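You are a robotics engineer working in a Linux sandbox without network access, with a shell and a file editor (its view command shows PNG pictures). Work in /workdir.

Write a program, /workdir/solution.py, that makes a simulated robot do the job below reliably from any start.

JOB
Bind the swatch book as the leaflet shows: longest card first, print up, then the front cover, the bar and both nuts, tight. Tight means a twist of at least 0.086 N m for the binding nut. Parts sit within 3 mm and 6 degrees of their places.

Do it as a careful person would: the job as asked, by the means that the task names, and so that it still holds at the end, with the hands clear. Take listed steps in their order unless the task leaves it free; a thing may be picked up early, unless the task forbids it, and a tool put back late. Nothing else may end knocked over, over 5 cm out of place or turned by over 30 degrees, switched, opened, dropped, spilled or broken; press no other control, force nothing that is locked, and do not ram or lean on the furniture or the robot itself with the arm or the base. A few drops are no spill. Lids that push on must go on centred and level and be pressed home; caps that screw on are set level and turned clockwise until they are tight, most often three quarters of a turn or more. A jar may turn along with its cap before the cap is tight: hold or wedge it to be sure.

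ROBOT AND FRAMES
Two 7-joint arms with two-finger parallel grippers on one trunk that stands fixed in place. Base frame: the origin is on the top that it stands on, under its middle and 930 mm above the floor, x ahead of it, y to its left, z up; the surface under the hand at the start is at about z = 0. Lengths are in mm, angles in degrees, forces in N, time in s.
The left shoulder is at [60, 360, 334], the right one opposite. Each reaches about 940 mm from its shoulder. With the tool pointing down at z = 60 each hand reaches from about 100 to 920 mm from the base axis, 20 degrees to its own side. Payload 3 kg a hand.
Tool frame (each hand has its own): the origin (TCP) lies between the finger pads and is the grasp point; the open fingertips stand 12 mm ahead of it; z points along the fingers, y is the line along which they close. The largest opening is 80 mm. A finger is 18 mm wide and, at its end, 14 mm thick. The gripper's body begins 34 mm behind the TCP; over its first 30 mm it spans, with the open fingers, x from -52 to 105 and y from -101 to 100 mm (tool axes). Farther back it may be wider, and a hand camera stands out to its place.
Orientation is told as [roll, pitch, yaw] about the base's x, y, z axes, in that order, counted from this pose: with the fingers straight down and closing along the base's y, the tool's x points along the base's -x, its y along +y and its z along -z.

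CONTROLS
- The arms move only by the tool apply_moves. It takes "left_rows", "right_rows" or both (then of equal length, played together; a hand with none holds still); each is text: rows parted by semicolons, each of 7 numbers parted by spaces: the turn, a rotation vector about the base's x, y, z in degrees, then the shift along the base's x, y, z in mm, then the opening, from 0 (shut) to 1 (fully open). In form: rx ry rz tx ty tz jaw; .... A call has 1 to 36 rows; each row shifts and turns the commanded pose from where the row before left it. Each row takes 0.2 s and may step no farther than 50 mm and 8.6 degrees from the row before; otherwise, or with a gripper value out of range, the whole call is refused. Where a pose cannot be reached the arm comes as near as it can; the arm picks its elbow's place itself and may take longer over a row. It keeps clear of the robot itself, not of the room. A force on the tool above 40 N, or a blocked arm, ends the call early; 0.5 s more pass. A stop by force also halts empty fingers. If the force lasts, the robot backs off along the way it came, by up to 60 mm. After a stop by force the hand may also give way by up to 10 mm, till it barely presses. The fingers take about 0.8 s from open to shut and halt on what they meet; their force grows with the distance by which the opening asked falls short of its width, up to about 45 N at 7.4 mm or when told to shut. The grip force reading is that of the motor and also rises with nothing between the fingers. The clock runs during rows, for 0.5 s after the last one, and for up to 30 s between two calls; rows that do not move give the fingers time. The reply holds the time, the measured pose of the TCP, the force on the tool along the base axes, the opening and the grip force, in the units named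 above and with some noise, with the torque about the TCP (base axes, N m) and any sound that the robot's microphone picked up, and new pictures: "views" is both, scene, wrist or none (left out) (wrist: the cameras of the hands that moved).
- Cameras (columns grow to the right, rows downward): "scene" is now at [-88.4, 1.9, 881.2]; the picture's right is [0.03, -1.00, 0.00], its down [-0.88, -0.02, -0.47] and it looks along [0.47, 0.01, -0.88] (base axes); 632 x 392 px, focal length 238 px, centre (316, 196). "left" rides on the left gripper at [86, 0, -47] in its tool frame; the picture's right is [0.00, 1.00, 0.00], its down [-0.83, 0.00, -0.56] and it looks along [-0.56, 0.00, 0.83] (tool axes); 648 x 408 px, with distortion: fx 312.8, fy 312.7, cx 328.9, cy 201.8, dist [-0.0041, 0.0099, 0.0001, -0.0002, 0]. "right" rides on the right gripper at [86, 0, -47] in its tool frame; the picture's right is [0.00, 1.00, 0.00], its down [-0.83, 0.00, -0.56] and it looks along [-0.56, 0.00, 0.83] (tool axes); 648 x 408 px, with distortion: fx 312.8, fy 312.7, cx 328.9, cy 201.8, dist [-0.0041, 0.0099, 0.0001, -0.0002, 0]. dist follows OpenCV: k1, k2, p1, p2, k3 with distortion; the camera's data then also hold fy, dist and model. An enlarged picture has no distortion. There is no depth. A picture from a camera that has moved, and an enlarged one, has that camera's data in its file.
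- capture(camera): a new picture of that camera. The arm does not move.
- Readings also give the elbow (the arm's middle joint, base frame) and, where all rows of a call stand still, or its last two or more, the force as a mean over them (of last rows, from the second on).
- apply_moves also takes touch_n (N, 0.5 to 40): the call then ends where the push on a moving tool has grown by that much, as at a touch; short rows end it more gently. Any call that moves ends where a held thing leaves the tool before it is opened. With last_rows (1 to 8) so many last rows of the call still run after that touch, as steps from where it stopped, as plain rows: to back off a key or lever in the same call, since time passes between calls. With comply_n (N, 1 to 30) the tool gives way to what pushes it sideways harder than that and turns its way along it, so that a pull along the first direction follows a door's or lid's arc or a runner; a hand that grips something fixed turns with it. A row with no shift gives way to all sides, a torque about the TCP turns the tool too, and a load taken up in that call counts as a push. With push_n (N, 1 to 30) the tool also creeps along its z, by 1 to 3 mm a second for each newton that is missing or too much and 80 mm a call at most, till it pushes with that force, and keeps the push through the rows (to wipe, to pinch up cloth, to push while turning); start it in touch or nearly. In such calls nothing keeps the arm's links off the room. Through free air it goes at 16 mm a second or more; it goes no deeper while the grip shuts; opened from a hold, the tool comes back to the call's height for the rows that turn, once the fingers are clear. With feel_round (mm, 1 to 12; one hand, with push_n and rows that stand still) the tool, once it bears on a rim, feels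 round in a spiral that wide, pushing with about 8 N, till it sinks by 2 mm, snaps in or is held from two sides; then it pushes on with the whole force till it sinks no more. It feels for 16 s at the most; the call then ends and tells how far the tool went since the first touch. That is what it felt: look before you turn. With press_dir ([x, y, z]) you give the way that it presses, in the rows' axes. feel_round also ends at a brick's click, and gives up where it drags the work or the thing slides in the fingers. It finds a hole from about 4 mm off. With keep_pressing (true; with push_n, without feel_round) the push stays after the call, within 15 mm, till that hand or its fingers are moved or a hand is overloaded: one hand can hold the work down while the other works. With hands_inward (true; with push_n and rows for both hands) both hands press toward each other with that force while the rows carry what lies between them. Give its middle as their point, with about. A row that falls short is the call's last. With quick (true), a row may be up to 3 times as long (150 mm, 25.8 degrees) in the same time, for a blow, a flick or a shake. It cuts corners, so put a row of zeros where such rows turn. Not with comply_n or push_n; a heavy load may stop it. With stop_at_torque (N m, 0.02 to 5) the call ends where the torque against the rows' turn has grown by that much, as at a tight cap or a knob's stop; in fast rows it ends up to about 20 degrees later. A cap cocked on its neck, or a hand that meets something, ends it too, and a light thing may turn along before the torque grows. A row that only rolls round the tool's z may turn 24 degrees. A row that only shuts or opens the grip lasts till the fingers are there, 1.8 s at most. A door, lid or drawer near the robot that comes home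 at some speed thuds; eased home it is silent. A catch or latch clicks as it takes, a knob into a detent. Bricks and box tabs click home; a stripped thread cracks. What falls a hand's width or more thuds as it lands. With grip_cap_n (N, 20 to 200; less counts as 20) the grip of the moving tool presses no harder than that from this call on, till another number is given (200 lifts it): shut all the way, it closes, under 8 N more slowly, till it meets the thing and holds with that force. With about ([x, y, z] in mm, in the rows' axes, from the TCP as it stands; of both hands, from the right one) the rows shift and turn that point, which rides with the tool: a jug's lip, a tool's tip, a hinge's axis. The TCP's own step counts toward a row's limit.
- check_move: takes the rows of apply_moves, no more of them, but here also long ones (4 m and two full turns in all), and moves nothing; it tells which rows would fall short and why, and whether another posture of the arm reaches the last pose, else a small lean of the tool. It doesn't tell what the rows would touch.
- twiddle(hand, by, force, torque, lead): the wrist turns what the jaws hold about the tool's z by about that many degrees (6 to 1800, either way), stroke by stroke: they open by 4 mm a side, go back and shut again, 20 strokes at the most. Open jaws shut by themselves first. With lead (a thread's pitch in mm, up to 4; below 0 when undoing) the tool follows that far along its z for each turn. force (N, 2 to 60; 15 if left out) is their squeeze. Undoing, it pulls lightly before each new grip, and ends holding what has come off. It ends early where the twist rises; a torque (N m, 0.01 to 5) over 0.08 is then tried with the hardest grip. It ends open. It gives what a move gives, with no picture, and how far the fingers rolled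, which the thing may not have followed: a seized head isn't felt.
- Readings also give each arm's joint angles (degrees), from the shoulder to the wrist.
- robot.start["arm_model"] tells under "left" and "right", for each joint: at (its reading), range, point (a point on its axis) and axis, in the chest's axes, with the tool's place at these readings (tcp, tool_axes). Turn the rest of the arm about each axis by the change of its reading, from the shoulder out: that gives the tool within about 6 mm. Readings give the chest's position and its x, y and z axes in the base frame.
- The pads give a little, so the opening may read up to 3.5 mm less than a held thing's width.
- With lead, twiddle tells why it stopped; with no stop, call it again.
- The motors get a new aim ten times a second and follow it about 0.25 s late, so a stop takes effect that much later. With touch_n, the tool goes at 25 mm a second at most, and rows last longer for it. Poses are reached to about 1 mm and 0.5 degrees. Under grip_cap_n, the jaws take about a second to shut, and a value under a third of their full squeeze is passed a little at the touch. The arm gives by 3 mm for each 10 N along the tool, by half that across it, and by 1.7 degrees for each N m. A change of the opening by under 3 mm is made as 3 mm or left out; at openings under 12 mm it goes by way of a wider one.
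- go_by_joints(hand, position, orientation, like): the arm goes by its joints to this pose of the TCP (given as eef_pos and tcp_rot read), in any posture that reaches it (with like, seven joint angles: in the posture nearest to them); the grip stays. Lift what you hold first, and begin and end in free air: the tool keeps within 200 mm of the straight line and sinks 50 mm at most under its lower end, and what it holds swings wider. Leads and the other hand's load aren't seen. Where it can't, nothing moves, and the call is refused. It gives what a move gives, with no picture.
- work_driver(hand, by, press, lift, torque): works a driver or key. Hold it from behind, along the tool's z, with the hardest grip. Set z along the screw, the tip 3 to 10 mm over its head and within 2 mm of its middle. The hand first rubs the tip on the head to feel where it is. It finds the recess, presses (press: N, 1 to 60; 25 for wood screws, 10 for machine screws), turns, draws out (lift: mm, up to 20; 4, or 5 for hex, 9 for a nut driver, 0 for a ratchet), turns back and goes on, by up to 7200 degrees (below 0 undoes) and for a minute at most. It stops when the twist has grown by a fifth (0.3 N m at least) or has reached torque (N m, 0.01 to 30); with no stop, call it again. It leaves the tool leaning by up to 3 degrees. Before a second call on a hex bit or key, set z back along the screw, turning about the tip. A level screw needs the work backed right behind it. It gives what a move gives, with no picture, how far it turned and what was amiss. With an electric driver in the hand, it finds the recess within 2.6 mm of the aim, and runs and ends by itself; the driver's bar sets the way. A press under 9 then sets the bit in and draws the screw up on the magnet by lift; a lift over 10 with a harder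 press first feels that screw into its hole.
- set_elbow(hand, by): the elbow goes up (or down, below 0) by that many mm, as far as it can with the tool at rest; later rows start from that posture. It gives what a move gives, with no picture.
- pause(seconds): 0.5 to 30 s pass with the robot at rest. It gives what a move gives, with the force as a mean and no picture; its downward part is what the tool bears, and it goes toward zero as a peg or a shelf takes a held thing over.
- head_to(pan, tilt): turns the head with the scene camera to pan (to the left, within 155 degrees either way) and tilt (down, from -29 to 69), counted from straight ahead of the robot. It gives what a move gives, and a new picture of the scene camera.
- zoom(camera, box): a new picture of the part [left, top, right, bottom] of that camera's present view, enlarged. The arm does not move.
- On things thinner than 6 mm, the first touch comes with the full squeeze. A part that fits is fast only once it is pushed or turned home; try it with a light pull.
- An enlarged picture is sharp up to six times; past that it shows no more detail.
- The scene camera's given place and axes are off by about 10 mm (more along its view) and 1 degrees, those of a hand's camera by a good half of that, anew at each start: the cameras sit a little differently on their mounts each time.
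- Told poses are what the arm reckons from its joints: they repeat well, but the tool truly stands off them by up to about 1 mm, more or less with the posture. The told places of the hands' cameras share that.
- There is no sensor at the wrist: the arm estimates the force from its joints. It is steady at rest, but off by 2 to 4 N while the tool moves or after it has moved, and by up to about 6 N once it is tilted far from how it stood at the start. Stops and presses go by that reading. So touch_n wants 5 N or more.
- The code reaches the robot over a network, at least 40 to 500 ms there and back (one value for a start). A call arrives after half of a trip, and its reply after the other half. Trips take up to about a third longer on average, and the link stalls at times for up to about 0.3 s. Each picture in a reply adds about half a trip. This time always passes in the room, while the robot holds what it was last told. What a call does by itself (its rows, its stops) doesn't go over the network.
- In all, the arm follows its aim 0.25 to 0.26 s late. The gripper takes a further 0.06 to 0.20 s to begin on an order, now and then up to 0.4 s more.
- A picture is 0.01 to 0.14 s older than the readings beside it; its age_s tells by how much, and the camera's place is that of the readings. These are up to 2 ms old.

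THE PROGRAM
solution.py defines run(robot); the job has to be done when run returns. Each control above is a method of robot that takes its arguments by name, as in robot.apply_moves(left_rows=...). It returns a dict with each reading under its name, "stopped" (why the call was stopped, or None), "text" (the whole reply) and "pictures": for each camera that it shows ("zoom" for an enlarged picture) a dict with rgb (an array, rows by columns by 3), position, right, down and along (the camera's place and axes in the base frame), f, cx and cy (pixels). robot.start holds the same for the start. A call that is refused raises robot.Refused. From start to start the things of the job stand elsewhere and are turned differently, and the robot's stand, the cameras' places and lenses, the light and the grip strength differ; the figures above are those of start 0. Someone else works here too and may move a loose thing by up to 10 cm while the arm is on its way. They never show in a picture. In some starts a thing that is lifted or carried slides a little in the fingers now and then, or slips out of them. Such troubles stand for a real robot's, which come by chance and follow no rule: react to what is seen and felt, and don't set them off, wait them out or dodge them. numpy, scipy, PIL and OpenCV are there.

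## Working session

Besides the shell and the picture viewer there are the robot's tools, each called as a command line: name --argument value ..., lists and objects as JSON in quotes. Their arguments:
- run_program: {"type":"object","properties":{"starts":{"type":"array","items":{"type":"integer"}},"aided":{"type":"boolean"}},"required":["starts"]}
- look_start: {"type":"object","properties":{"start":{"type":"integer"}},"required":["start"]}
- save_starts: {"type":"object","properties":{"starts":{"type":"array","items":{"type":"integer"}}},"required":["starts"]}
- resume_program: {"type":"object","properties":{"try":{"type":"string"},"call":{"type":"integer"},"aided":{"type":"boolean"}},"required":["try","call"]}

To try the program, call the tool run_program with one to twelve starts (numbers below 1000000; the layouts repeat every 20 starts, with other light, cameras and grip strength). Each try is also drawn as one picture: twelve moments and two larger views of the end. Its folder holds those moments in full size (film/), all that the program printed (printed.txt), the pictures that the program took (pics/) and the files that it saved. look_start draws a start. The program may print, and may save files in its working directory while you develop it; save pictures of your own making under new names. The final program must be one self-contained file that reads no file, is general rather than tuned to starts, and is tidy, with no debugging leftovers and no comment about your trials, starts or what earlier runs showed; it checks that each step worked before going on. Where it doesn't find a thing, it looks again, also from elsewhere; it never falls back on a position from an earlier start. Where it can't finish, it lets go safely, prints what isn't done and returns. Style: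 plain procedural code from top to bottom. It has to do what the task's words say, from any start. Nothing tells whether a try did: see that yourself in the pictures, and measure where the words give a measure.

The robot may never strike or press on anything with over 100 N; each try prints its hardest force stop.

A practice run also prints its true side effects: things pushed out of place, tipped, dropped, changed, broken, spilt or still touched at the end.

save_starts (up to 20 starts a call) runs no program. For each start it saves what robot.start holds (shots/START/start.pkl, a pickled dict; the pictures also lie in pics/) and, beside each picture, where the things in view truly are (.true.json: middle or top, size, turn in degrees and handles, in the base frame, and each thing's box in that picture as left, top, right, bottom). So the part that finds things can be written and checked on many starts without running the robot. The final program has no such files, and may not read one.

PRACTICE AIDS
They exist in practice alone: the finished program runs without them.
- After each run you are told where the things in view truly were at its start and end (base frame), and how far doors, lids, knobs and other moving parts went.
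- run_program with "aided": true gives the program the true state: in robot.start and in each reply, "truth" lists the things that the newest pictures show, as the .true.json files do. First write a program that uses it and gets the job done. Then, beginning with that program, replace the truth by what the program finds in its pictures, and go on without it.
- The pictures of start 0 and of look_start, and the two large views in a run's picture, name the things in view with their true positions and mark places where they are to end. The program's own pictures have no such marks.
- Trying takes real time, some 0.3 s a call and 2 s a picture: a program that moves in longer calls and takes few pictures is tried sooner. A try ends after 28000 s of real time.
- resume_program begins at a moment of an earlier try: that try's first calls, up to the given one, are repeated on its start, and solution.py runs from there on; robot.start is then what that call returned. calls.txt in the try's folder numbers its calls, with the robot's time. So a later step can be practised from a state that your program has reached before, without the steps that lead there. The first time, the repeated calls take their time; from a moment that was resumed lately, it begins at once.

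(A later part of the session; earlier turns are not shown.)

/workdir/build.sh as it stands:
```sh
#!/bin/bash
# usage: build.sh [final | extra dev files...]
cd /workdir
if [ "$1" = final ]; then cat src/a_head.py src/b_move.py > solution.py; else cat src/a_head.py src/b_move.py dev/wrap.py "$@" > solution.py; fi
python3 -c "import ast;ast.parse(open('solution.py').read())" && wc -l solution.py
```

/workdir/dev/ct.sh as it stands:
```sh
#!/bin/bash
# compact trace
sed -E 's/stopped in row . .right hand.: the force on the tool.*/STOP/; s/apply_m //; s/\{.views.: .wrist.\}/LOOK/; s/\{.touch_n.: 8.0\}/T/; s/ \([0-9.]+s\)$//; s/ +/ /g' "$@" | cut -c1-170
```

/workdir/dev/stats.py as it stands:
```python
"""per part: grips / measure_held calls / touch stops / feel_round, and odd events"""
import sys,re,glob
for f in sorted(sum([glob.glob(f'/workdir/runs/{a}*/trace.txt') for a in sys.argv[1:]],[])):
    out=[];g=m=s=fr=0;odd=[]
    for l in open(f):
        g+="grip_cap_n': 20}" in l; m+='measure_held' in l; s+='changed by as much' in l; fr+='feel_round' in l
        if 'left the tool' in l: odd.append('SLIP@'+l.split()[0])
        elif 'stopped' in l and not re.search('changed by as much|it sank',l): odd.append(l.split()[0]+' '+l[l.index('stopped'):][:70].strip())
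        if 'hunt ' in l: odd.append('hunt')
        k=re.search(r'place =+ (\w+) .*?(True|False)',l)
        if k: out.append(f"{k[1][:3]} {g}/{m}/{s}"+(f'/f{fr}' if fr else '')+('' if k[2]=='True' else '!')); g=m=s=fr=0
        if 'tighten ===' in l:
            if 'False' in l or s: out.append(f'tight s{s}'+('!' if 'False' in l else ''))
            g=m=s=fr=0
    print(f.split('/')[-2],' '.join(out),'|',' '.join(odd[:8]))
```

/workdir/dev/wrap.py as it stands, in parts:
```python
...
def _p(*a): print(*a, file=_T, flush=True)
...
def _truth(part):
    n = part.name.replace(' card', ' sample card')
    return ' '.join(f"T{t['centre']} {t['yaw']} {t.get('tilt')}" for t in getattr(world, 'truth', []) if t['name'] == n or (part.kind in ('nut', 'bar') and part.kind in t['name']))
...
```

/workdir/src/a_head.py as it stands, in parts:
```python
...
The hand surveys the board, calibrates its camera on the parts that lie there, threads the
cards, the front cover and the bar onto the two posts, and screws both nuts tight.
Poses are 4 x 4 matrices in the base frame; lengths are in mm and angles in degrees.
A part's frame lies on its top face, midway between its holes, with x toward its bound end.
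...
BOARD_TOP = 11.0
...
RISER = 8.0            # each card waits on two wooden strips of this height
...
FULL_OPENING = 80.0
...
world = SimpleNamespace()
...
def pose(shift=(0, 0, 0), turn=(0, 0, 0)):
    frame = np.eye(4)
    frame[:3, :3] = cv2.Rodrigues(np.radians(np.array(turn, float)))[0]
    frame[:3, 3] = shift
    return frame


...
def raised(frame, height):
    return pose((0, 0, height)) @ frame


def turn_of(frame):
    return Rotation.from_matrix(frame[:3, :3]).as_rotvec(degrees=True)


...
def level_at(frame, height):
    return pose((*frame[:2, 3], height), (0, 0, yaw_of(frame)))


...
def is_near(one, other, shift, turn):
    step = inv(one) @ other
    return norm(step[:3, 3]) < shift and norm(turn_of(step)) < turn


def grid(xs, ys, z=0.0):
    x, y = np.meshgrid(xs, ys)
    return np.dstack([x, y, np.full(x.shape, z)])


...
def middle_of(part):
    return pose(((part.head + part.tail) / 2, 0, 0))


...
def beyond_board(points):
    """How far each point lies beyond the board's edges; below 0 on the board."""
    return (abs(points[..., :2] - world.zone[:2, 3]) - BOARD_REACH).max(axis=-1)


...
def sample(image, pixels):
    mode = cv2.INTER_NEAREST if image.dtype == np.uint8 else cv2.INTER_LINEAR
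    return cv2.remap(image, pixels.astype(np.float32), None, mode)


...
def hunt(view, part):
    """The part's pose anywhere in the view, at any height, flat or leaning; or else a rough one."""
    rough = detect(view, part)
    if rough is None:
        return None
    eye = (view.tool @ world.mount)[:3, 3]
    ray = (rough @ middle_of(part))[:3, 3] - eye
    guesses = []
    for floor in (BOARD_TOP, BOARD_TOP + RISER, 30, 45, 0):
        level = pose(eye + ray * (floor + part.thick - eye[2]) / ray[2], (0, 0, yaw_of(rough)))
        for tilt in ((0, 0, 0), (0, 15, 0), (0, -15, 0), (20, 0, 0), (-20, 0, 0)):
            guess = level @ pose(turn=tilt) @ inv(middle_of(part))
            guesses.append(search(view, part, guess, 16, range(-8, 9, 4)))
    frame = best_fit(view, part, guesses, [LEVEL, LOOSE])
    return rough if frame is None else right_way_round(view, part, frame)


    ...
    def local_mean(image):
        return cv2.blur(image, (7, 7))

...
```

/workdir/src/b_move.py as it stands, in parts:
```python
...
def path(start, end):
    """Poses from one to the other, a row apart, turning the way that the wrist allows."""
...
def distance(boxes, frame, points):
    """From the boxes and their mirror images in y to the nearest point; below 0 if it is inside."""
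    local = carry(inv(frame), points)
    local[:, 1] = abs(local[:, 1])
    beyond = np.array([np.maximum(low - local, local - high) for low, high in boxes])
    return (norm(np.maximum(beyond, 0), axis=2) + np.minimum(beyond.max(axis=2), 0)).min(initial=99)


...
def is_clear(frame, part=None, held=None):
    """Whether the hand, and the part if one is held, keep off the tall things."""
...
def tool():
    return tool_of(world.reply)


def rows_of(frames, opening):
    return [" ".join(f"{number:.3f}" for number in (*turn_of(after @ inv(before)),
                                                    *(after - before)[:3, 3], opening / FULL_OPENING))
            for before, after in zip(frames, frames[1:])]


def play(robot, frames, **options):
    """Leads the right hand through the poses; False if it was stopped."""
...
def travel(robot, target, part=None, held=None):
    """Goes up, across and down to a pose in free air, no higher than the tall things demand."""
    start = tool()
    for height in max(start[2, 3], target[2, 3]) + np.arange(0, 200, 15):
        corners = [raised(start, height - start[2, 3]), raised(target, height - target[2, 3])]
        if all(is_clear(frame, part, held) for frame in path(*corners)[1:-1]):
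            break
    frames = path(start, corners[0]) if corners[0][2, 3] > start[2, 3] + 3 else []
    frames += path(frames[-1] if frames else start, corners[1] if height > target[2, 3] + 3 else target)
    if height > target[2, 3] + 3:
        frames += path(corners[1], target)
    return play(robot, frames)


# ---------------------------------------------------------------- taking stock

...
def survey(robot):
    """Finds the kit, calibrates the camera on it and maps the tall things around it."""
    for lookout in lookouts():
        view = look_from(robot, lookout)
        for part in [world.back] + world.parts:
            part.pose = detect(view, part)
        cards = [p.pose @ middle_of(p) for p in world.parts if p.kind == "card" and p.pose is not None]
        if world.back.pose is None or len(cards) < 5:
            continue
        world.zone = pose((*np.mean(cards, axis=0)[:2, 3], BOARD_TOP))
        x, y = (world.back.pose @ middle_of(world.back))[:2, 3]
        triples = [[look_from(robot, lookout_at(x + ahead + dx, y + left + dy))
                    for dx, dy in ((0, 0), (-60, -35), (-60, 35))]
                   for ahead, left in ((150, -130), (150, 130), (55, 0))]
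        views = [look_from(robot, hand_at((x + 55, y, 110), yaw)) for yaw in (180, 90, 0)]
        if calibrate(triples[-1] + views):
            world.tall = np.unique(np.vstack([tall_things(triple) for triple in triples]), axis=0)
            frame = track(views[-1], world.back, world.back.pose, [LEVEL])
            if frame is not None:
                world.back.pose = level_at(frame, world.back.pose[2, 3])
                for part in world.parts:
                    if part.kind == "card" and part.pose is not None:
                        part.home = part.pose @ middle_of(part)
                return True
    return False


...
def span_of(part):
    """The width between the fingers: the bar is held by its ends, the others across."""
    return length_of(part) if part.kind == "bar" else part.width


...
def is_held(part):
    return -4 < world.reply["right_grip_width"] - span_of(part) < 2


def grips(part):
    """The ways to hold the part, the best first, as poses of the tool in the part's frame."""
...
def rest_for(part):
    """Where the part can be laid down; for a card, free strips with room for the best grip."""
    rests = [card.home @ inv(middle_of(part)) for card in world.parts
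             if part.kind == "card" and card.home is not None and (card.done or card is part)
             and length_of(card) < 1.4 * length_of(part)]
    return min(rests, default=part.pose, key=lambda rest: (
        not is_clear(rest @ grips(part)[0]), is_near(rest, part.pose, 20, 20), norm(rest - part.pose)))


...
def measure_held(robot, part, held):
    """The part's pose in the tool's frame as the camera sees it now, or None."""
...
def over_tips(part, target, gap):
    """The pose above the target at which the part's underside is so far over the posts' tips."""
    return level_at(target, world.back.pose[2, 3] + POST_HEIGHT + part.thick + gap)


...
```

run_program --starts '[130,121]' --aided true

```text
start 130: the program ran to its end; ended at 283 s after 187 calls; force stops 0; side effects: none; picture: runs/024_start130/film.png
truly, at the start (base frame, mm): back cover middle [325.0, 5.0, 34.0], turned -90.0 degrees; red sample card middle [435.0, -107.0, 21.0], turned -90.0 degrees; blue sample card middle [310.0, 195.0, 21.0], turned -90.0 degrees; green sample card middle [305.0, -185.0, 21.0], turned -90.0 degrees; white sample card middle [450.0, 117.0, 21.0], turned -90.0 degrees; purple sample card middle [295.0, 117.0, 21.0], turned -90.0 degrees; orange sample card middle [460.0, -185.0, 21.0], turned -90.0 degrees; yellow sample card middle [465.0, 195.0, 21.0], turned -90.0 degrees; front cover middle [280.0, -107.0, 21.0], turned -90.0 degrees; binding bar middle [450.0, 5.0, 15.0], turned 0.0 degrees; binding nut middle [505.0, 33.0, 17.0], turned -90.0 degrees; binding nut middle [505.0, -23.0, 17.0], turned -90.0 degrees; sponge middle [510.0, -310.0, 16.0]; outsize tag pack middle [390.0, -300.0, 18.0], turned 174.0 degrees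; rubber stamp middle [280.0, -290.0, 39.0], turned -90.0 degrees; job card middle [670.0, -320.0, 0.0], its own corners [[708.0, -384.0, 0.0], [708.0, -256.0, 0.0], [632.0, -256.0, 0.0], [632.0, -384.0, 0.0]], 100% lying open
truly, at the end (base frame, mm): back cover middle [325.0, 5.0, 34.0], turned -90.0 degrees; red sample card middle [435.0, -107.0, 21.0], turned -90.0 degrees; blue sample card middle [310.0, 195.0, 21.0], turned -90.0 degrees; green sample card middle [305.0, -185.0, 21.0], turned -90.0 degrees; white sample card middle [450.0, 117.0, 21.0], turned -90.0 degrees; purple sample card middle [295.0, 117.0, 21.0], turned -90.0 degrees; orange sample card middle [460.0, -185.0, 21.0], turned -90.0 degrees; yellow sample card middle [465.0, 195.0, 21.0], turned -90.0 degrees; front cover middle [280.0, -107.0, 21.0], turned -90.0 degrees; binding bar middle [450.0, 5.0, 15.0], turned 0.0 degrees; binding nut middle [511.0, 36.0, 17.0], turned -90.0 degrees; binding nut middle [513.0, -14.0, 17.0], turned -90.0 degrees; swatch book leaflet middle [680.0, 17.0, 133.0], turned -88.0 degrees; beige work board middle [375.0, 5.0, 10.0], turned -90.0 degrees; printed sheet middle [555.0, 539.0, 118.0], its own corners [[750.0, 345.0, 118.0], [659.0, 793.0, 118.0], [360.0, 732.0, 118.0], [451.0, 284.0, 118.0]], 100% lying open; printed sheet middle [555.0, 535.0, 118.0], its own corners [[748.0, 340.0, 118.0], [661.0, 789.0, 118.0], [362.0, 731.0, 118.0], [449.0, 282.0, 118.0]], 100% lying open
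Not done: red card, blue card, green card, white card, purple card, orange card, yellow card, front cover, bar, outer nut, inner nut
calls 187 time 283.5

start 121: the program ran to its end; ended at 376 s after 192 calls; force stops 0; side effects: none; picture: runs/024_start121/film.png
truly, at the start (base frame, mm): back cover middle [325.0, -45.0, 34.0], turned -90.0 degrees; red sample card middle [435.0, -157.0, 21.0], turned -90.0 degrees; blue sample card middle [310.0, 145.0, 21.0], turned -90.0 degrees; green sample card middle [305.0, -235.0, 21.0], turned -90.0 degrees; white sample card middle [450.0, 67.0, 21.0], turned -90.0 degrees; purple sample card middle [295.0, 67.0, 21.0], turned -90.0 degrees; orange sample card middle [460.0, -235.0, 21.0], turned -90.0 degrees; yellow sample card middle [465.0, 145.0, 21.0], turned -90.0 degrees; front cover middle [280.0, -157.0, 21.0], turned -90.0 degrees; binding bar middle [450.0, -45.0, 15.0], turned 0.0 degrees; binding nut middle [505.0, -17.0, 17.0], turned -90.0 degrees; binding nut middle [505.0, -73.0, 17.0], turned -90.0 degrees; swatch book leaflet middle [679.0, -34.0, 133.0], turned -90.0 degrees; outsize tag pack middle [390.0, -350.0, 18.0], turned 174.0 degrees; sponge middle [510.0, -360.0, 16.0]; rubber stamp middle [280.0, -340.0, 39.0], turned -90.0 degrees
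truly, at the end (base frame, mm): back cover middle [325.0, -45.0, 34.0], turned -90.0 degrees; red sample card middle [435.0, -157.0, 21.0], turned -90.0 degrees; blue sample card middle [310.0, 145.0, 21.0], turned -90.0 degrees; green sample card middle [305.0, -235.0, 21.0], turned -90.0 degrees; white sample card middle [450.0, 67.0, 21.0], turned -90.0 degrees; purple sample card middle [295.0, 67.0, 21.0], turned -90.0 degrees; orange sample card middle [460.0, -235.0, 21.0], turned -90.0 degrees; yellow sample card middle [465.0, 145.0, 21.0], turned -90.0 degrees; front cover middle [280.0, -157.0, 21.0], turned -90.0 degrees; binding bar middle [450.0, -45.0, 15.0], turned 0.0 degrees; binding nut middle [513.0, -6.0, 17.0], turned -90.0 degrees; binding nut middle [509.0, -71.0, 17.0], turned -90.0 degrees; swatch book leaflet middle [679.0, -34.0, 133.0], turned -90.0 degrees; beige work board middle [375.0, -45.0, 10.0], turned -90.0 degrees; printed sheet middle [555.0, 489.0, 118.0], its own corners [[750.0, 295.0, 118.0], [659.0, 743.0, 118.0], [360.0, 682.0, 118.0], [451.0, 234.0, 118.0]], 100% lying open; printed sheet middle [555.0, 485.0, 118.0], its own corners [[748.0, 290.0, 118.0], [661.0, 739.0, 118.0], [362.0, 681.0, 118.0], [449.0, 232.0, 118.0]], 100% lying open
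Not done: red card, blue card, green card, white card, purple card, orange card, yellow card, front cover, bar, outer nut, inner nut
calls 192 time 375.4
```

```bash
cd /workdir && grep -h "FELL\|LOST\|NOGRIP" runs/024_*/trace.txt | dev/ct.sh
```

```text
FELL 41 [504.2 -72.1 30.8] [-0. -0. 0.] T[505.0, -17.0, 17.0] -90.0 0 T[507.0, -72.0, 17.0] -90.0 0
FELL 34 [506.6 -71.1 30.8] [ 0. -0. 0.] T[505.0, -17.0, 17.0] -90.0 0 T[509.0, -71.0, 17.0] -90.0 0
FELL 50 [509.1 -71.1 23.1] [-0. -0. 0.] T[505.0, -17.0, 17.0] -90.0 0 T[509.0, -71.0, 17.0] -90.0 0
FELL 21 [506.2 -70.8 30.8] [ 0. -0. 0.] T[505.0, -17.0, 17.0] -90.0 0 T[509.0, -70.0, 17.0] -90.0 0
NOGRIP
FELL 40 [509.7 -69.9 23.1] [-0. -0. 0.] T[505.0, -17.0, 17.0] -90.0 0 T[509.0, -70.0, 17.0] -90.0 0
FELL 48 [505.9 -70.3 30.8] [-0. -0. 0.] T[505.0, -17.0, 17.0] -90.0 0 T[509.0, -70.0, 17.0] -90.0 0
NOGRIP
FELL 40 [505.9 -71.2 30.8] [-0. -0. 0.] T[505.0, -17.0, 17.0] -90.0 0 T[509.0, -71.0, 17.0] -90.0 0
FELL 54 [504.1 -15.6 30.9] [-0. -0. 0.] T[507.0, -15.0, 17.0] -90.0 0 T[509.0, -71.0, 17.0] -90.0 0
FELL 31 [505.7 -14. 30.8] [ 0. -0. -0.] T[508.0, -14.0, 17.0] -90.0 0 T[509.0, -71.0, 17.0] -90.0 0
FELL 26 [505.5 -12.2 30.8] [-0. -0. 0.] T[508.0, -12.0, 17.0] -90.0 0 T[509.0, -71.0, 17.0] -90.0 0
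NOGRIP
FELL 24 [506.8 -10.6 30.8] [-0. -0. 0.] T[509.0, -10.0, 17.0] -90.0 0 T[509.0, -71.0, 17.0] -90.0 0
FELL 23 [507. -8.6 30.8] [-0. -0. 0.] T[510.0, -8.0, 17.0] -90.0 0 T[509.0, -71.0, 17.0] -90.0 0
FELL 42 [508.1 -8.3 30.9] [ 0. -0. -0.] T[511.0, -8.0, 17.0] -90.0 0 T[509.0, -71.0, 17.0] -90.0 0
FELL 45 [509.4 -7. 30.8] [ 0. -0. -0.] T[512.0, -7.0, 17.0] -90.0 0 T[509.0, -71.0, 17.0] -90.0 0
FELL 24 [510.6 -6.5 30.8] [-0. -0. 0.] T[513.0, -6.0, 17.0] -90.0 0 T[509.0, -71.0, 17.0] -90.0 0
FELL 41 [502.9 33.6 30.9] [ 0. -0. -0.] T[505.0, 33.0, 17.0] -90.0 0 T[505.0, -23.0, 17.0] -90.0 0
NOGRIP
FELL 53 [504.2 35.5 30.9] [-0. -0. 0.] T[507.0, 35.0, 17.0] -90.0 0 T[505.0, -23.0, 17.0] -90.0 0
NOGRIP
FELL 46 [505.3 34.9 30.8] [ 0. -0. -0.] T[508.0, 34.0, 17.0] -90.0 0 T[505.0, -23.0, 17.0] -90.0 0
NOGRIP
FELL 33 [507. 35.9 30.9] [ 0. -0. -0.] T[509.0, 35.0, 17.0] -90.0 0 T[505.0, -23.0, 17.0] -90.0 0
NOGRIP
FELL 23 [511.7 36.4 23.1] [-0. -0. 0.] T[511.0, 36.0, 17.0] -90.0 0 T[505.0, -23.0, 17.0] -90.0 0
FELL 46 [504.7 -21.8 30.9] [ 0. -0. -0.] T[511.0, 36.0, 17.0] -90.0 0 T[507.0, -22.0, 17.0] -90.0 0
FELL 55 [506.8 -21.4 30.8] [-0. -0. 0.] T[511.0, 36.0, 17.0] -90.0 0 T[509.0, -22.0, 17.0] -90.0 0
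FELL 40 [508. -20.9 30.9] [ 0. -0. -0.] T[511.0, 36.0, 17.0] -90.0 0 T[510.0, -21.0, 17.0] -90.0 0
FELL 46 [511.1 -19.1 23.1] [-0. 0. -0.] T[511.0, 36.0, 17.0] -90.0 0 T[511.0, -20.0, 17.0] -90.0 0
FELL 49 [509. -18.2 30.9] [ 0. -0. 0.] T[511.0, 36.0, 17.0] -90.0 0 T[511.0, -19.0, 17.0] -90.0 0
FELL 29 [510.7 -16.5 30.8] [-0. -0. 0.] T[511.0, 36.0, 17.0] -90.0 0 T[513.0, -17.0, 17.0] -90.0 0
FELL 55 [511.5 -14.3 30.9] [-0. -0. 0.] T[511.0, 36.0, 17.0] -90.0 0 T[514.0, -15.0, 17.0] -90.0 0
FELL 30 [513.1 -14.4 23.1] [-0. 0. -0.] T[511.0, 36.0, 17.0] -90.0 0 T[513.0, -15.0, 17.0] -90.0 0
FELL 35 [510.6 -13.4 30.9] [-0. -0. 0.] T[511.0, 36.0, 17.0] -90.0 0 T[513.0, -14.0, 17.0] -90.0 0
```

```bash
cd /workdir && awk '/FELL/{n++} n>=1 && n<3' runs/024_start130/trace.txt | dev/ct.sh | sed -E 's/ F \[[^]]*\]//; s/T\[505.0, -23.*//' | grep -v LOOK | cut -c1-120 | head -36; echo; awk '/FELL/{n++} n>=1 && n<3' runs/024_start121/trace.txt | dev/ct.sh | sed -E 's/ F \[[^]]*\]//; s/T\[505.0, -17.0, 17.0\] -90.0 0//' | grep -v LOOK | cut -c1-120 | head -16
```

```text
FELL 41 [502.9 33.6 30.9] [ 0. -0. -0.] T[505.0, 33.0, 17.0] -90.0 0 
 choose_grip [0. 0. 2.5] [ 0. -0. 0.] cost 0.00
#39 65.6 5 [503.9, 33.5, 97.2] [-0.1, 0.0, 0.0] w 32.5 
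 track outer nut [504.1 33.7 25.7] [-0.6 0.8 -0. ] T[505.0, 33.0, 17.0] -90.0 0 
 choose_grip [0. 0. 2.5] [ 0. -0. 0.] cost 0.00
#41 69.8 2 T [503.3, 33.4, 28.3] [-0.3, 0.9, -0.2] w 32.5 
 track outer nut [506. 33.2 23. ] [-0.1 -0.7 0. ] T[505.0, 33.0, 17.0] -90.0 0 
NOGRIP
 choose_grip [0. 0. 2.5] [ 0. -0. 0.] cost 0.00
#43 72.2 4 [506.2, 34.0, 89.8] [-0.4, -0.9, -0.2] w 32.5 
 track outer nut [505.3 33.6 23.4] [-0.1 -0.7 0. ] T[505.0, 33.0, 17.0] -90.0 0 
 choose_grip [0. 0. 2.5] [ -0. -0. -30.] cost 0.02
#45 74.5 4 [505.4, 34.0, 89.6] [0.2, -0.7, -29.9] w 32.5 
#46 77.6 2 T [505.0, 33.5, 25.7] [0.2, -0.7, -29.7] w 32.5 
 track outer nut [505.8 33.4 23.3] [-0.1 -0.6 0. ] T[505.0, 33.0, 17.0] -90.0 0 
#48 79.6 1 {'grip_cap_n': 20} [505.1, 33.4, 25.9] [0.2, -0.7, -29.7] w 19.4 
#49 81.5 4 [505.2, 33.4, 86.3] [0.4, -0.8, -29.7] w 26.4 
#51 83.8 1 [505.2, 33.3, 86.1] [0.4, -0.8, -29.7] w 32.5 
#52 86.0 8 [505.1, 33.3, 150.5] [-0.1, 15.4, -0.1] w 32.5 
 hunt outer nut [504.2 35.5 30.9] [-0. -0. 0.] T[507.0, 35.0, 17.0] -90.0 0 
 lay_down LAID outer nut [504.2 35.5 30.9] [-0. -0. 0.]
FELL 53 [504.2 35.5 30.9] [-0. -0. 0.] T[507.0, 35.0, 17.0] -90.0 0 
 choose_grip [0. 0. 2.5] [ 0. -0. 0.] cost 0.00
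#54 88.9 5 [505.0, 35.4, 97.5] [0.1, -0.1, 0.0] w 32.5 
 track outer nut [505.1 35.8 25.7] [0.1 0.4 0. ] T[507.0, 35.0, 17.0] -90.0 0 
 choose_grip [0. 0. 2.5] [ 0. -0. 0.] cost 0.00
#56 93.2 2 T [505.3, 35.5, 28.9] [0.0, 0.4, 0.0] w 32.5 
 track outer nut [507.2 35.6 23.2] [ 0.1 -0.3 -0. ] T[507.0, 35.0, 17.0] -90.0 0 
NOGRIP
 choose_grip [0. 0. 2.5] [ 0. -0. 0.] cost 0.00
#58 95.5 4 [506.7, 36.3, 90.2] [0.2, -0.2, 0.1] w 32.5 
 track outer nut [506.5 35.7 23.6] [ 0.1 -0.3 -0. ] T[507.0, 35.0, 17.0] -90.0 0 
 choose_grip [0. 0. 2.5] [ 0. -0. 0.] cost 0.00
#60 99.6 2 T [507.0, 35.2, 25.6] [0.2, -0.2, 0.1] w 32.5 
 track outer nut [507. 35.7 23.3] [ 0.1 -0.3 -0. ] T[507.0, 35.0, 17.0] -90.0 0 
#62 101.8 1 {'grip_cap_n': 20} [507.0, 35.6, 26.0] [-0.3, -0.3, -0.2] w 19.4 

FELL 41 [504.2 -72.1 30.8] [-0. -0. 0.]  T[507.0, -72.0, 17.0] -90.0 0
 choose_grip [0. 0. 2.5] [ 0. -0. 0.] cost 0.00
#39 85.8 5 [503.9, -72.5, 96.9] [-0.1, 0.4, -0.3] w 32.5 
 track outer nut [505.4 -72.1 25.2] [-1.2 0.6 -0. ]  T[507.0, -72.0, 17.0] -90.0 0
 choose_grip [0. 0. 2.5] [ 0. -0. 0.] cost 0.00
#41 91.0 2 T [505.6, -71.8, 27.6] [-1.2, 0.6, 0.3] w 32.5 
 track outer nut [507.2 -71.6 23. ] [-0.1 -0.5 0. ]  T[507.0, -72.0, 17.0] -90.0 0
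#43 94.0 1 {'grip_cap_n': 20} [505.7, -71.8, 27.6] [-1.2, 0.6, 0.3] w 19.4 
#44 95.5 3 [505.5, -71.5, 70.1] [-1.1, 0.6, 0.2] w 26.4 
#46 98.8 1 [505.7, -71.5, 70.0] [-1.1, 0.6, 0.2] w 32.5 
#47 101.0 6 [507.2, -71.3, 150.6] [-0.2, 15.1, -0.1] w 32.5 
 hunt outer nut [506.6 -71.1 30.8] [ 0. -0. 0.]  T[509.0, -71.0, 17.0] -90.0 0
 lay_down LAID outer nut [506.6 -71.1 30.8] [ 0. -0. 0.]
FELL 34 [506.6 -71.1 30.8] [ 0. -0. 0.]  T[509.0, -71.0, 17.0] -90.0 0
 choose_grip [0. 0. 2.5] [ 0. -0. 0.] cost 0.00
#49 104.8 5 [506.9, -70.9, 97.1] [0.2, 0.2, 0.3] w 32.5 
```

```bash
cd /workdir && python3 - <<'EOF'
s = open('src/a_head.py').read()
a='''    for floor in (BOARD_TOP, BOARD_TOP + RISER, 30, 45, 0):
'''
assert a in s
s=s.replace(a,'''    for floor in (BOARD_TOP, BOARD_TOP + part.rest - part.thick, 30, 45, 0):
''')
open('src/a_head.py','w').write(s)
EOF
./build.sh final; awk 'length>100{print FILENAME":"FNR": "$0}' src/*.py; python3 -m pyflakes solution.py 2>&1 | head; python3 - <<'EOF'
import ast,re
src=open('/workdir/solution.py').read(); t=ast.parse(src)
names=[n.name for n in t.body if isinstance(n,ast.FunctionDef)]+[x.id for n in t.body if isinstance(n,ast.Assign) for tg in n.targets for x in ast.walk(tg) if isinstance(x,ast.Name)]
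print([n for n in names if len(re.findall(r'\b'+n+r'\b',src))<2])
EOF
```

```text
1085 solution.py
src/a_head.py:258:     """The board's tone. Its tint is learnt from high up, since lower down a card may fill the view."""
src/a_head.py:338:     points, normals, (groups, least, most) = part.edges[:, :3], part.edges[:, 3:6], part.edges[:, 6:].T
src/a_head.py:396:     """The best borne out of the fits from these guesses, or None; early and level ones are favoured."""
src/a_head.py:511:         return grey, local_mean(grey ** 2), local_mean(np.float32(sample(view.clear, pixels))) > 0.99
src/a_head.py:517:     rays = grid(np.arange(-1.05, 1.05, 0.0064), np.arange(-0.65, 0.66, 0.0064), 1) @ camera[:3, :3].T
src/b_move.py:71:                                                     *(after - before)[:3, 3], opening / FULL_OPENING))
src/b_move.py:96:     """Goes slowly to a pose near the work; False if it is held up twice, as one stop may be noise."""
src/b_move.py:114:     frames += path(frames[-1] if frames else start, corners[1] if height > target[2, 3] + 3 else target)
src/b_move.py:151:         cards = [p.pose @ middle_of(p) for p in world.parts if p.kind == "card" and p.pose is not None]
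src/b_move.py:225:         not is_clear(rest @ grips(part)[0]), is_near(rest, part.pose, 20, 20), norm(rest - part.pose)))
src/b_move.py:320:     """A stroke that pushes a card on the bare board along a free lane to a cheaper grip, or None."""
src/b_move.py:321:     if part.kind != "card" or not is_near(part.pose, level_at(part.pose, BOARD_TOP + part.thick), 2, 4):
src/b_move.py:325:         lane = ((part.tail + min(shift, 0), 0, -99), (part.head + max(shift, 0), part.width / 2, 99))
src/b_move.py:327:         if distance([lane], part.pose, low) < -2 or beyond_board((goal @ middle_of(part))[:3, 3]) > -30:
python3.13: No module named pyflakes
['run']
```

```bash
cd /workdir && python3 - <<'EOF'
s = open('src/a_head.py').read()
def rep(a, b):
    global s
    assert s.count(a) == 1, (s.count(a), a)
    s = s.replace(a, b)
rep('''cards, the front cover and the bar onto the two posts, and screws both nuts tight.
''', '''cards, the front cover and the bar onto the two posts, and screws both nuts tight. Each part is
measured where it lies, in the fingers and on the posts; one that slips or was moved is sought
anew, and a card that can be reached only by its tail is first moved to free strips.
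''')
rep('''"""The board's tone. Its tint is learnt from high up, since lower down a card may fill the view."""''',
    '''"""The board's tone. Its tint is learnt from high up; lower down a card may fill the view."""''')
rep('''    points, normals, (groups, least, most) = part.edges[:, :3], part.edges[:, 3:6], part.edges[:, 6:].T
''', '''    points, normals = part.edges[:, :3], part.edges[:, 3:6]
    groups, least, most = part.edges[:, 6:].T
''')
rep('''"""The best borne out of the fits from these guesses, or None; early and level ones are favoured."""''',
    '''"""The best of the fits from these guesses, or None; early and level ones are favoured."""''')
rep('''        return grey, local_mean(grey ** 2), local_mean(np.float32(sample(view.clear, pixels))) > 0.99
''', '''        seen = local_mean(np.float32(sample(view.clear, pixels))) > 0.99
        return grey, local_mean(grey ** 2), seen
''')
rep('''    rays = grid(np.arange(-1.05, 1.05, 0.0064), np.arange(-0.65, 0.66, 0.0064), 1) @ camera[:3, :3].T
''', '''    rays = grid(np.arange(-1.05, 1.05, 0.0064), np.arange(-0.65, 0.66, 0.0064), 1)
    rays = rays @ camera[:3, :3].T
''')
open('src/a_head.py','w').write(s)
s = open('src/b_move.py').read()
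rep('''    return [" ".join(f"{number:.3f}" for number in (*turn_of(after @ inv(before)),
                                                    *(after - before)[:3, 3], opening / FULL_OPENING))
            for before, after in zip(frames, frames[1:])]
''', '''    steps = [(*turn_of(after @ inv(before)), *(after - before)[:3, 3], opening / FULL_OPENING)
             for before, after in zip(frames, frames[1:])]
    return [" ".join(f"{number:.3f}" for number in step) for step in steps]
''')
rep('''"""Goes slowly to a pose near the work; False if it is held up twice, as one stop may be noise."""''',
    '''"""Goes slowly to a pose near the work; False if held up twice, as one stop may be noise."""''')
a = s.index('    frames = path(start, corners[0]) if'); b = s.index('# ---------------------------------------------------------------- taking stock')
s = s[:a] + '''    corners = [corner for corner, end in zip(corners, (start, target)) if height > end[2, 3] + 3]
    legs = zip([start] + corners, corners + [target])
    return play(robot, [frame for leg in legs for frame in path(*leg)])


''' + s[b:]
rep('''        cards = [p.pose @ middle_of(p) for p in world.parts if p.kind == "card" and p.pose is not None]
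        if world.back.pose is None or len(cards) < 5:
            continue
        world.zone = pose((*np.mean(cards, axis=0)[:2, 3], BOARD_TOP))
''', '''        cards = [part for part in world.parts if part.kind == "card" and part.pose is not None]
        if world.back.pose is None or len(cards) < 5:
            continue
        middles = [(card.pose @ middle_of(card))[:2, 3] for card in cards]
        world.zone = pose((*np.mean(middles, axis=0), BOARD_TOP))
''')
rep('''                for part in world.parts:
                    if part.kind == "card" and part.pose is not None:
                        part.home = part.pose @ middle_of(part)
''', '''                for card in cards:
                    card.home = card.pose @ middle_of(card)
''')
rep('''    return min(rests, default=part.pose, key=lambda rest: (
        not is_clear(rest @ grips(part)[0]), is_near(rest, part.pose, 20, 20), norm(rest - part.pose)))
''', '''    return min(rests, default=part.pose, key=lambda rest: (not is_clear(rest @ grips(part)[0]),
                                                           is_near(rest, part.pose, 20, 20),
                                                           norm(rest - part.pose)))
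''')
rep('''    """A stroke that pushes a card on the bare board along a free lane to a cheaper grip, or None."""
    if part.kind != "card" or not is_near(part.pose, level_at(part.pose, BOARD_TOP + part.thick), 2, 4):
        return None
''', '''    """A stroke that pushes a fallen card along a free lane to a better grip, or None."""
    flat_on_board = is_near(part.pose, level_at(part.pose, BOARD_TOP + part.thick), 2, 4)
    if part.kind != "card" or not flat_on_board:
        return None
''')
rep('''        lane = ((part.tail + min(shift, 0), 0, -99), (part.head + max(shift, 0), part.width / 2, 99))
        goal = part.pose @ pose((shift, 0, 0))
        if distance([lane], part.pose, low) < -2 or beyond_board((goal @ middle_of(part))[:3, 3]) > -30:
            continue
''', '''        lane = ((part.tail + min(shift, 0), 0, -99),
                (part.head + max(shift, 0), part.width / 2, 99))
        goal = part.pose @ pose((shift, 0, 0))
        near_edge = beyond_board((goal @ middle_of(part))[:3, 3]) > -30
        if near_edge or distance([lane], part.pose, low) < -2:
            continue
''')
open('src/b_move.py','w').write(s)
EOF
awk 'length>100{print FILENAME":"FNR": "$0}' src/*.py; cat > dev/liftdrops.py <<'EOF'
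# practice only: lets every flat part fall once near the top of its lift or early in the carry; no nuts
_rng = None; _dropped = []
_bring = bring
def bring(robot, part, held, target):
    global _rng
    if _rng is None: _rng = np.random.default_rng(int(robot.start['pictures']['right']['rgb'].sum() % 1000))
    if part.name not in _dropped and is_held(part):
        _dropped.append(part.name)
        top = raised(tool(), over_tips(part, target, 10)[2, 3] - (tool() @ held)[2, 3])
        play(robot, path(tool(), top))
        way = (target - tool() @ held)[:3, 3] * (1, 1, 0)
        reach = _rng.choice([0, 0, 15, 30, 60])
        step = way / norm(way) * reach
        rows = [f'0 0 0 {step[0]/4} {step[1]/4} 0 0'] * 2 + [f'0 0 0 {step[0]/4} {step[1]/4} 0 {min(80, span_of(part) + 6) / 80}'] * 2
        robot.apply_moves(right_rows=';'.join(rows))
        world.reply = robot.apply_moves(right_rows=f'0 0 0 0 0 0 {span_of(part) * 0.6 / 80}', views='wrist')
        _p('DROPPED', part.name, reach, _truth(part))
        return measure_held(robot, part, held)
    return _bring(robot, part, held, target)
_place = place
def place(robot, part):
    if part.kind == 'nut': return False
    return _place(robot, part)
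EOF
./build.sh dev/liftdrops.py
```

```text
1172 solution.py
```

run_program --starts '[132,136,129]' --aided true

```text
start 132: the program ran to its end; ended at 468 s after 221 calls; force stops 6, the hardest at 40 N; side effects: none; picture: runs/025_start132/film.png
truly, at the start (base frame, mm): back cover middle [325.0, -95.0, 34.0], turned -90.0 degrees; red sample card middle [435.0, -207.0, 21.0], turned -90.0 degrees; blue sample card middle [310.0, 95.0, 21.0], turned -90.0 degrees; green sample card middle [305.0, -285.0, 21.0], turned -90.0 degrees; white sample card middle [450.0, 17.0, 21.0], turned -90.0 degrees; purple sample card middle [295.0, 17.0, 21.0], turned -90.0 degrees; orange sample card middle [460.0, -285.0, 21.0], turned -90.0 degrees; yellow sample card middle [465.0, 95.0, 21.0], turned -90.0 degrees; front cover middle [280.0, -207.0, 21.0], turned -90.0 degrees; binding bar middle [450.0, -95.0, 15.0], turned 0.0 degrees; binding nut middle [505.0, -67.0, 17.0], turned -90.0 degrees; binding nut middle [505.0, -123.0, 17.0], turned -90.0 degrees; sponge middle [510.0, -410.0, 16.0]; outsize tag pack middle [390.0, -400.0, 18.0], turned 174.0 degrees; swatch book leaflet middle [680.0, -124.0, 133.0], turned -93.0 degrees; gram scale middle [360.0, -550.0, 9.0], turned -90.0 degrees
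truly, at the end (base frame, mm): back cover middle [325.0, -95.0, 34.0], turned -90.0 degrees; red sample card middle [330.0, -95.0, 17.0], turned -90.0 degrees; blue sample card middle [335.0, -95.0, 20.0], turned -90.0 degrees; green sample card middle [340.0, -95.0, 23.0], turned -90.0 degrees; white sample card middle [345.0, -95.0, 26.0], turned -90.0 degrees; purple sample card middle [303.0, -1.0, 20.0], turned -85.0 degrees; orange sample card middle [460.0, -285.0, 21.0], turned -90.0 degrees; yellow sample card middle [465.0, 95.0, 21.0], turned -90.0 degrees; front cover middle [280.0, -207.0, 21.0], turned -90.0 degrees; binding bar middle [450.0, -95.0, 15.0], turned 0.0 degrees; binding nut middle [505.0, -67.0, 17.0], turned -90.0 degrees; binding nut middle [505.0, -123.0, 17.0], turned -90.0 degrees; beige work board middle [375.0, -95.0, 10.0], turned -90.0 degrees; printed sheet middle [555.0, 439.0, 118.0], its own corners [[750.0, 245.0, 118.0], [659.0, 693.0, 118.0], [360.0, 632.0, 118.0], [451.0, 184.0, 118.0]], 100% lying open; printed sheet middle [555.0, 435.0, 118.0], its own corners [[748.0, 240.0, 118.0], [661.0, 689.0, 118.0], [362.0, 631.0, 118.0], [449.0, 182.0, 118.0]], 100% lying open; printed sheet middle [555.0, 432.0, 117.0], its own corners [[750.0, 238.0, 117.0], [659.0, 686.0, 117.0], [360.0, 626.0, 117.0], [451.0, 178.0, 117.0]], 100% lying open
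Not done: purple card, orange card, yellow card, front cover, bar, outer nut, inner nut
calls 221 time 467.9

start 136: the program ran to its end; ended at 268 s after 126 calls; force stops 0; side effects: none; picture: runs/025_start136/film.png
truly, at the start (base frame, mm): back cover middle [325.0, -45.0, 34.0], turned -90.0 degrees; red sample card middle [435.0, -157.0, 21.0], turned -90.0 degrees; blue sample card middle [310.0, 145.0, 21.0], turned -90.0 degrees; green sample card middle [305.0, -235.0, 21.0], turned -90.0 degrees; white sample card middle [450.0, 67.0, 21.0], turned -90.0 degrees; purple sample card middle [295.0, 67.0, 21.0], turned -90.0 degrees; orange sample card middle [460.0, -235.0, 21.0], turned -90.0 degrees; yellow sample card middle [465.0, 145.0, 21.0], turned -90.0 degrees; front cover middle [280.0, -157.0, 21.0], turned -90.0 degrees; binding bar middle [450.0, -45.0, 15.0], turned 0.0 degrees; binding nut middle [524.0, -20.0, 17.0], turned -90.0 degrees; binding nut middle [505.0, -73.0, 17.0], turned -90.0 degrees; sponge middle [510.0, -360.0, 16.0]; outsize tag pack middle [390.0, -350.0, 18.0], turned 174.0 degrees; swatch book leaflet middle [672.0, -55.0, 133.0], turned -90.0 degrees; job card middle [670.0, -370.0, 0.0], its own corners [[708.0, -433.0, 0.0], [708.0, -306.0, 0.0], [632.0, -306.0, 0.0], [632.0, -433.0, 0.0]], 100% lying open
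truly, at the end (base frame, mm): back cover middle [325.0, -45.0, 34.0], turned -90.0 degrees; red sample card middle [329.0, -44.0, 17.0], turned -90.0 degrees; blue sample card middle [313.0, 115.0, 18.0], turned -90.0 degrees; green sample card middle [305.0, -235.0, 21.0], turned -90.0 degrees; white sample card middle [446.0, 69.0, 21.0], turned -89.0 degrees; purple sample card middle [298.0, 65.0, 21.0], turned -90.0 degrees; orange sample card middle [460.0, -235.0, 21.0], turned -90.0 degrees; yellow sample card middle [465.0, 145.0, 21.0], turned -90.0 degrees; front cover middle [280.0, -157.0, 21.0], turned -90.0 degrees; binding bar middle [450.0, -45.0, 15.0], turned 0.0 degrees; binding nut middle [524.0, -20.0, 17.0], turned -90.0 degrees; binding nut middle [505.0, -73.0, 17.0], turned -90.0 degrees; beige work board middle [375.0, -45.0, 10.0], turned -90.0 degrees; printed sheet middle [555.0, 489.0, 118.0], its own corners [[750.0, 295.0, 118.0], [659.0, 743.0, 118.0], [360.0, 682.0, 118.0], [451.0, 235.0, 118.0]], 100% lying open; printed sheet middle [555.0, 486.0, 118.0], its own corners [[748.0, 291.0, 118.0], [661.0, 739.0, 118.0], [361.0, 681.0, 118.0], [449.0, 232.0, 118.0]], 100% lying open; printed sheet middle [555.0, 482.0, 117.0], its own corners [[750.0, 288.0, 117.0], [659.0, 736.0, 117.0], [360.0, 676.0, 117.0], [451.0, 228.0, 117.0]], 100% lying open
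Not done: blue card, green card, white card, purple card, orange card, yellow card, front cover, bar, outer nut, inner nut
calls 126 time 267.5

start 129: the program ran to its end; ended at 517 s after 292 calls; force stops 0; side effects: none; picture: runs/025_start129/film.png
truly, at the start (base frame, mm): back cover middle [275.0, 55.0, 34.0], turned -90.0 degrees; red sample card middle [385.0, -57.0, 21.0], turned -90.0 degrees; blue sample card middle [260.0, 245.0, 21.0], turned -90.0 degrees; green sample card middle [255.0, -135.0, 21.0], turned -90.0 degrees; white sample card middle [400.0, 167.0, 21.0], turned -90.0 degrees; purple sample card middle [245.0, 167.0, 21.0], turned -90.0 degrees; orange sample card middle [410.0, -135.0, 21.0], turned -90.0 degrees; yellow sample card middle [415.0, 245.0, 21.0], turned -90.0 degrees; front cover middle [230.0, -57.0, 21.0], turned -90.0 degrees; binding bar middle [400.0, 55.0, 15.0], turned 0.0 degrees; binding nut middle [455.0, 83.0, 17.0], turned -90.0 degrees; binding nut middle [471.0, 15.0, 17.0], turned -77.0 degrees; printed sheet middle [505.0, 559.0, 113.0], its own corners [[701.0, 366.0, 113.0], [608.0, 814.0, 113.0], [309.0, 752.0, 113.0], [402.0, 304.0, 113.0]], 100% lying open; printed sheet middle [505.0, 562.0, 114.0], its own corners [[699.0, 368.0, 114.0], [610.0, 816.0, 114.0], [311.0, 757.0, 114.0], [400.0, 309.0, 114.0]], 100% lying open; printed sheet middle [505.0, 566.0, 115.0], its own corners [[700.0, 372.0, 115.0], [609.0, 820.0, 114.0], [310.0, 760.0, 114.0], [401.0, 312.0, 114.0]], 100% lying open; printed sheet bundle middle [506.0, 559.0, 102.0], turned 101.0 degrees
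truly, at the end (base frame, mm): back cover middle [275.0, 55.0, 34.0], turned -90.0 degrees; red sample card middle [281.0, 55.0, 16.0], turned -90.0 degrees; blue sample card middle [285.0, 55.0, 19.0], turned -90.0 degrees; green sample card middle [291.0, 54.0, 22.0], turned -90.0 degrees; white sample card middle [295.0, 54.0, 25.0], turned -90.0 degrees; purple sample card middle [301.0, 54.0, 28.0], turned -90.0 degrees; orange sample card middle [306.0, 54.0, 31.0], turned -90.0 degrees; yellow sample card middle [311.0, 54.0, 34.0], turned -90.0 degrees; front cover middle [316.0, 55.0, 37.0], turned -90.0 degrees; binding bar middle [323.0, 55.0, 42.0], turned 90.0 degrees; binding nut middle [455.0, 83.0, 17.0], turned -90.0 degrees; binding nut middle [471.0, 15.0, 17.0], turned -77.0 degrees; beige work board middle [325.0, 55.0, 10.0], turned -90.0 degrees; printed sheet middle [505.0, 589.0, 118.0], its own corners [[700.0, 395.0, 118.0], [609.0, 843.0, 118.0], [310.0, 782.0, 118.0], [401.0, 334.0, 118.0]], 100% lying open; printed sheet middle [505.0, 585.0, 118.0], its own corners [[698.0, 390.0, 118.0], [611.0, 839.0, 118.0], [312.0, 781.0, 118.0], [399.0, 332.0, 118.0]], 100% lying open; printed sheet middle [505.0, 582.0, 117.0], its own corners [[700.0, 388.0, 117.0], [609.0, 836.0, 117.0], [310.0, 776.0, 117.0], [401.0, 328.0, 117.0]], 100% lying open
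Not done: outer nut, inner nut
calls 292 time 517.0
```

```bash
cd /workdir; python3 dev/stats.py 025 | cut -d'|' -f1; grep -h "DROPPED\|SHOVED\|False" runs/025_*/trace.txt | dev/ct.sh | cut -c1-110
```

```text
025_start129 red 2/4/1 blu 2/5/0 gre 2/4/2 whi 2/4/1 pur 2/4/0 ora 2/4/0 yel 3/5/2/f1 fro 2/4/0 bar 2/4/0 
025_start132 red 2/4/1 blu 2/5/0 gre 3/5/1 whi 2/4/0 pur 1/1/16! 
025_start136 red 2/4/1 blu 1/1/22! 
DROPPED red card 0 T[385.0, -54.0, 21.0] -88.0 0
DROPPED blue card 60 T[264.0, 208.0, 22.0] -90.0 4
DROPPED green card 0 T[255.0, -135.0, 21.0] -90.0 0
DROPPED white card 0 T[400.0, 169.0, 21.0] -88.0 0
DROPPED purple card 15 T[249.0, 160.0, 21.0] -87.0 0
DROPPED orange card 0 T[411.0, -135.0, 21.0] -90.0 0
DROPPED yellow card 0 T[415.0, 245.0, 21.0] -90.0 0
DROPPED front cover 30 T[242.0, -43.0, 21.0] -90.0 0
DROPPED bar 15 T[392.0, 55.0, 15.0] 0.0 0
DROPPED red card 15 T[429.0, -200.0, 21.0] -90.0 0
DROPPED blue card 60 T[316.0, 60.0, 22.0] -89.0 4
DROPPED green card 15 T[308.0, -275.0, 21.0] -90.0 0
DROPPED white card 0 T[450.0, 17.0, 21.0] -91.0 0
DROPPED purple card 30 T[303.0, -1.0, 20.0] -85.0 16
 place =========== purple card False book [372.4 -94.8 15. ] [0. 0. 0.5]
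DROPPED red card 0 T[435.0, -157.0, 21.0] -90.0 0
DROPPED blue card 30 T[313.0, 115.0, 18.0] -90.0 12
 place =========== blue card False book [371.4 -44.4 15. ] [0. 0. 0.1]
```

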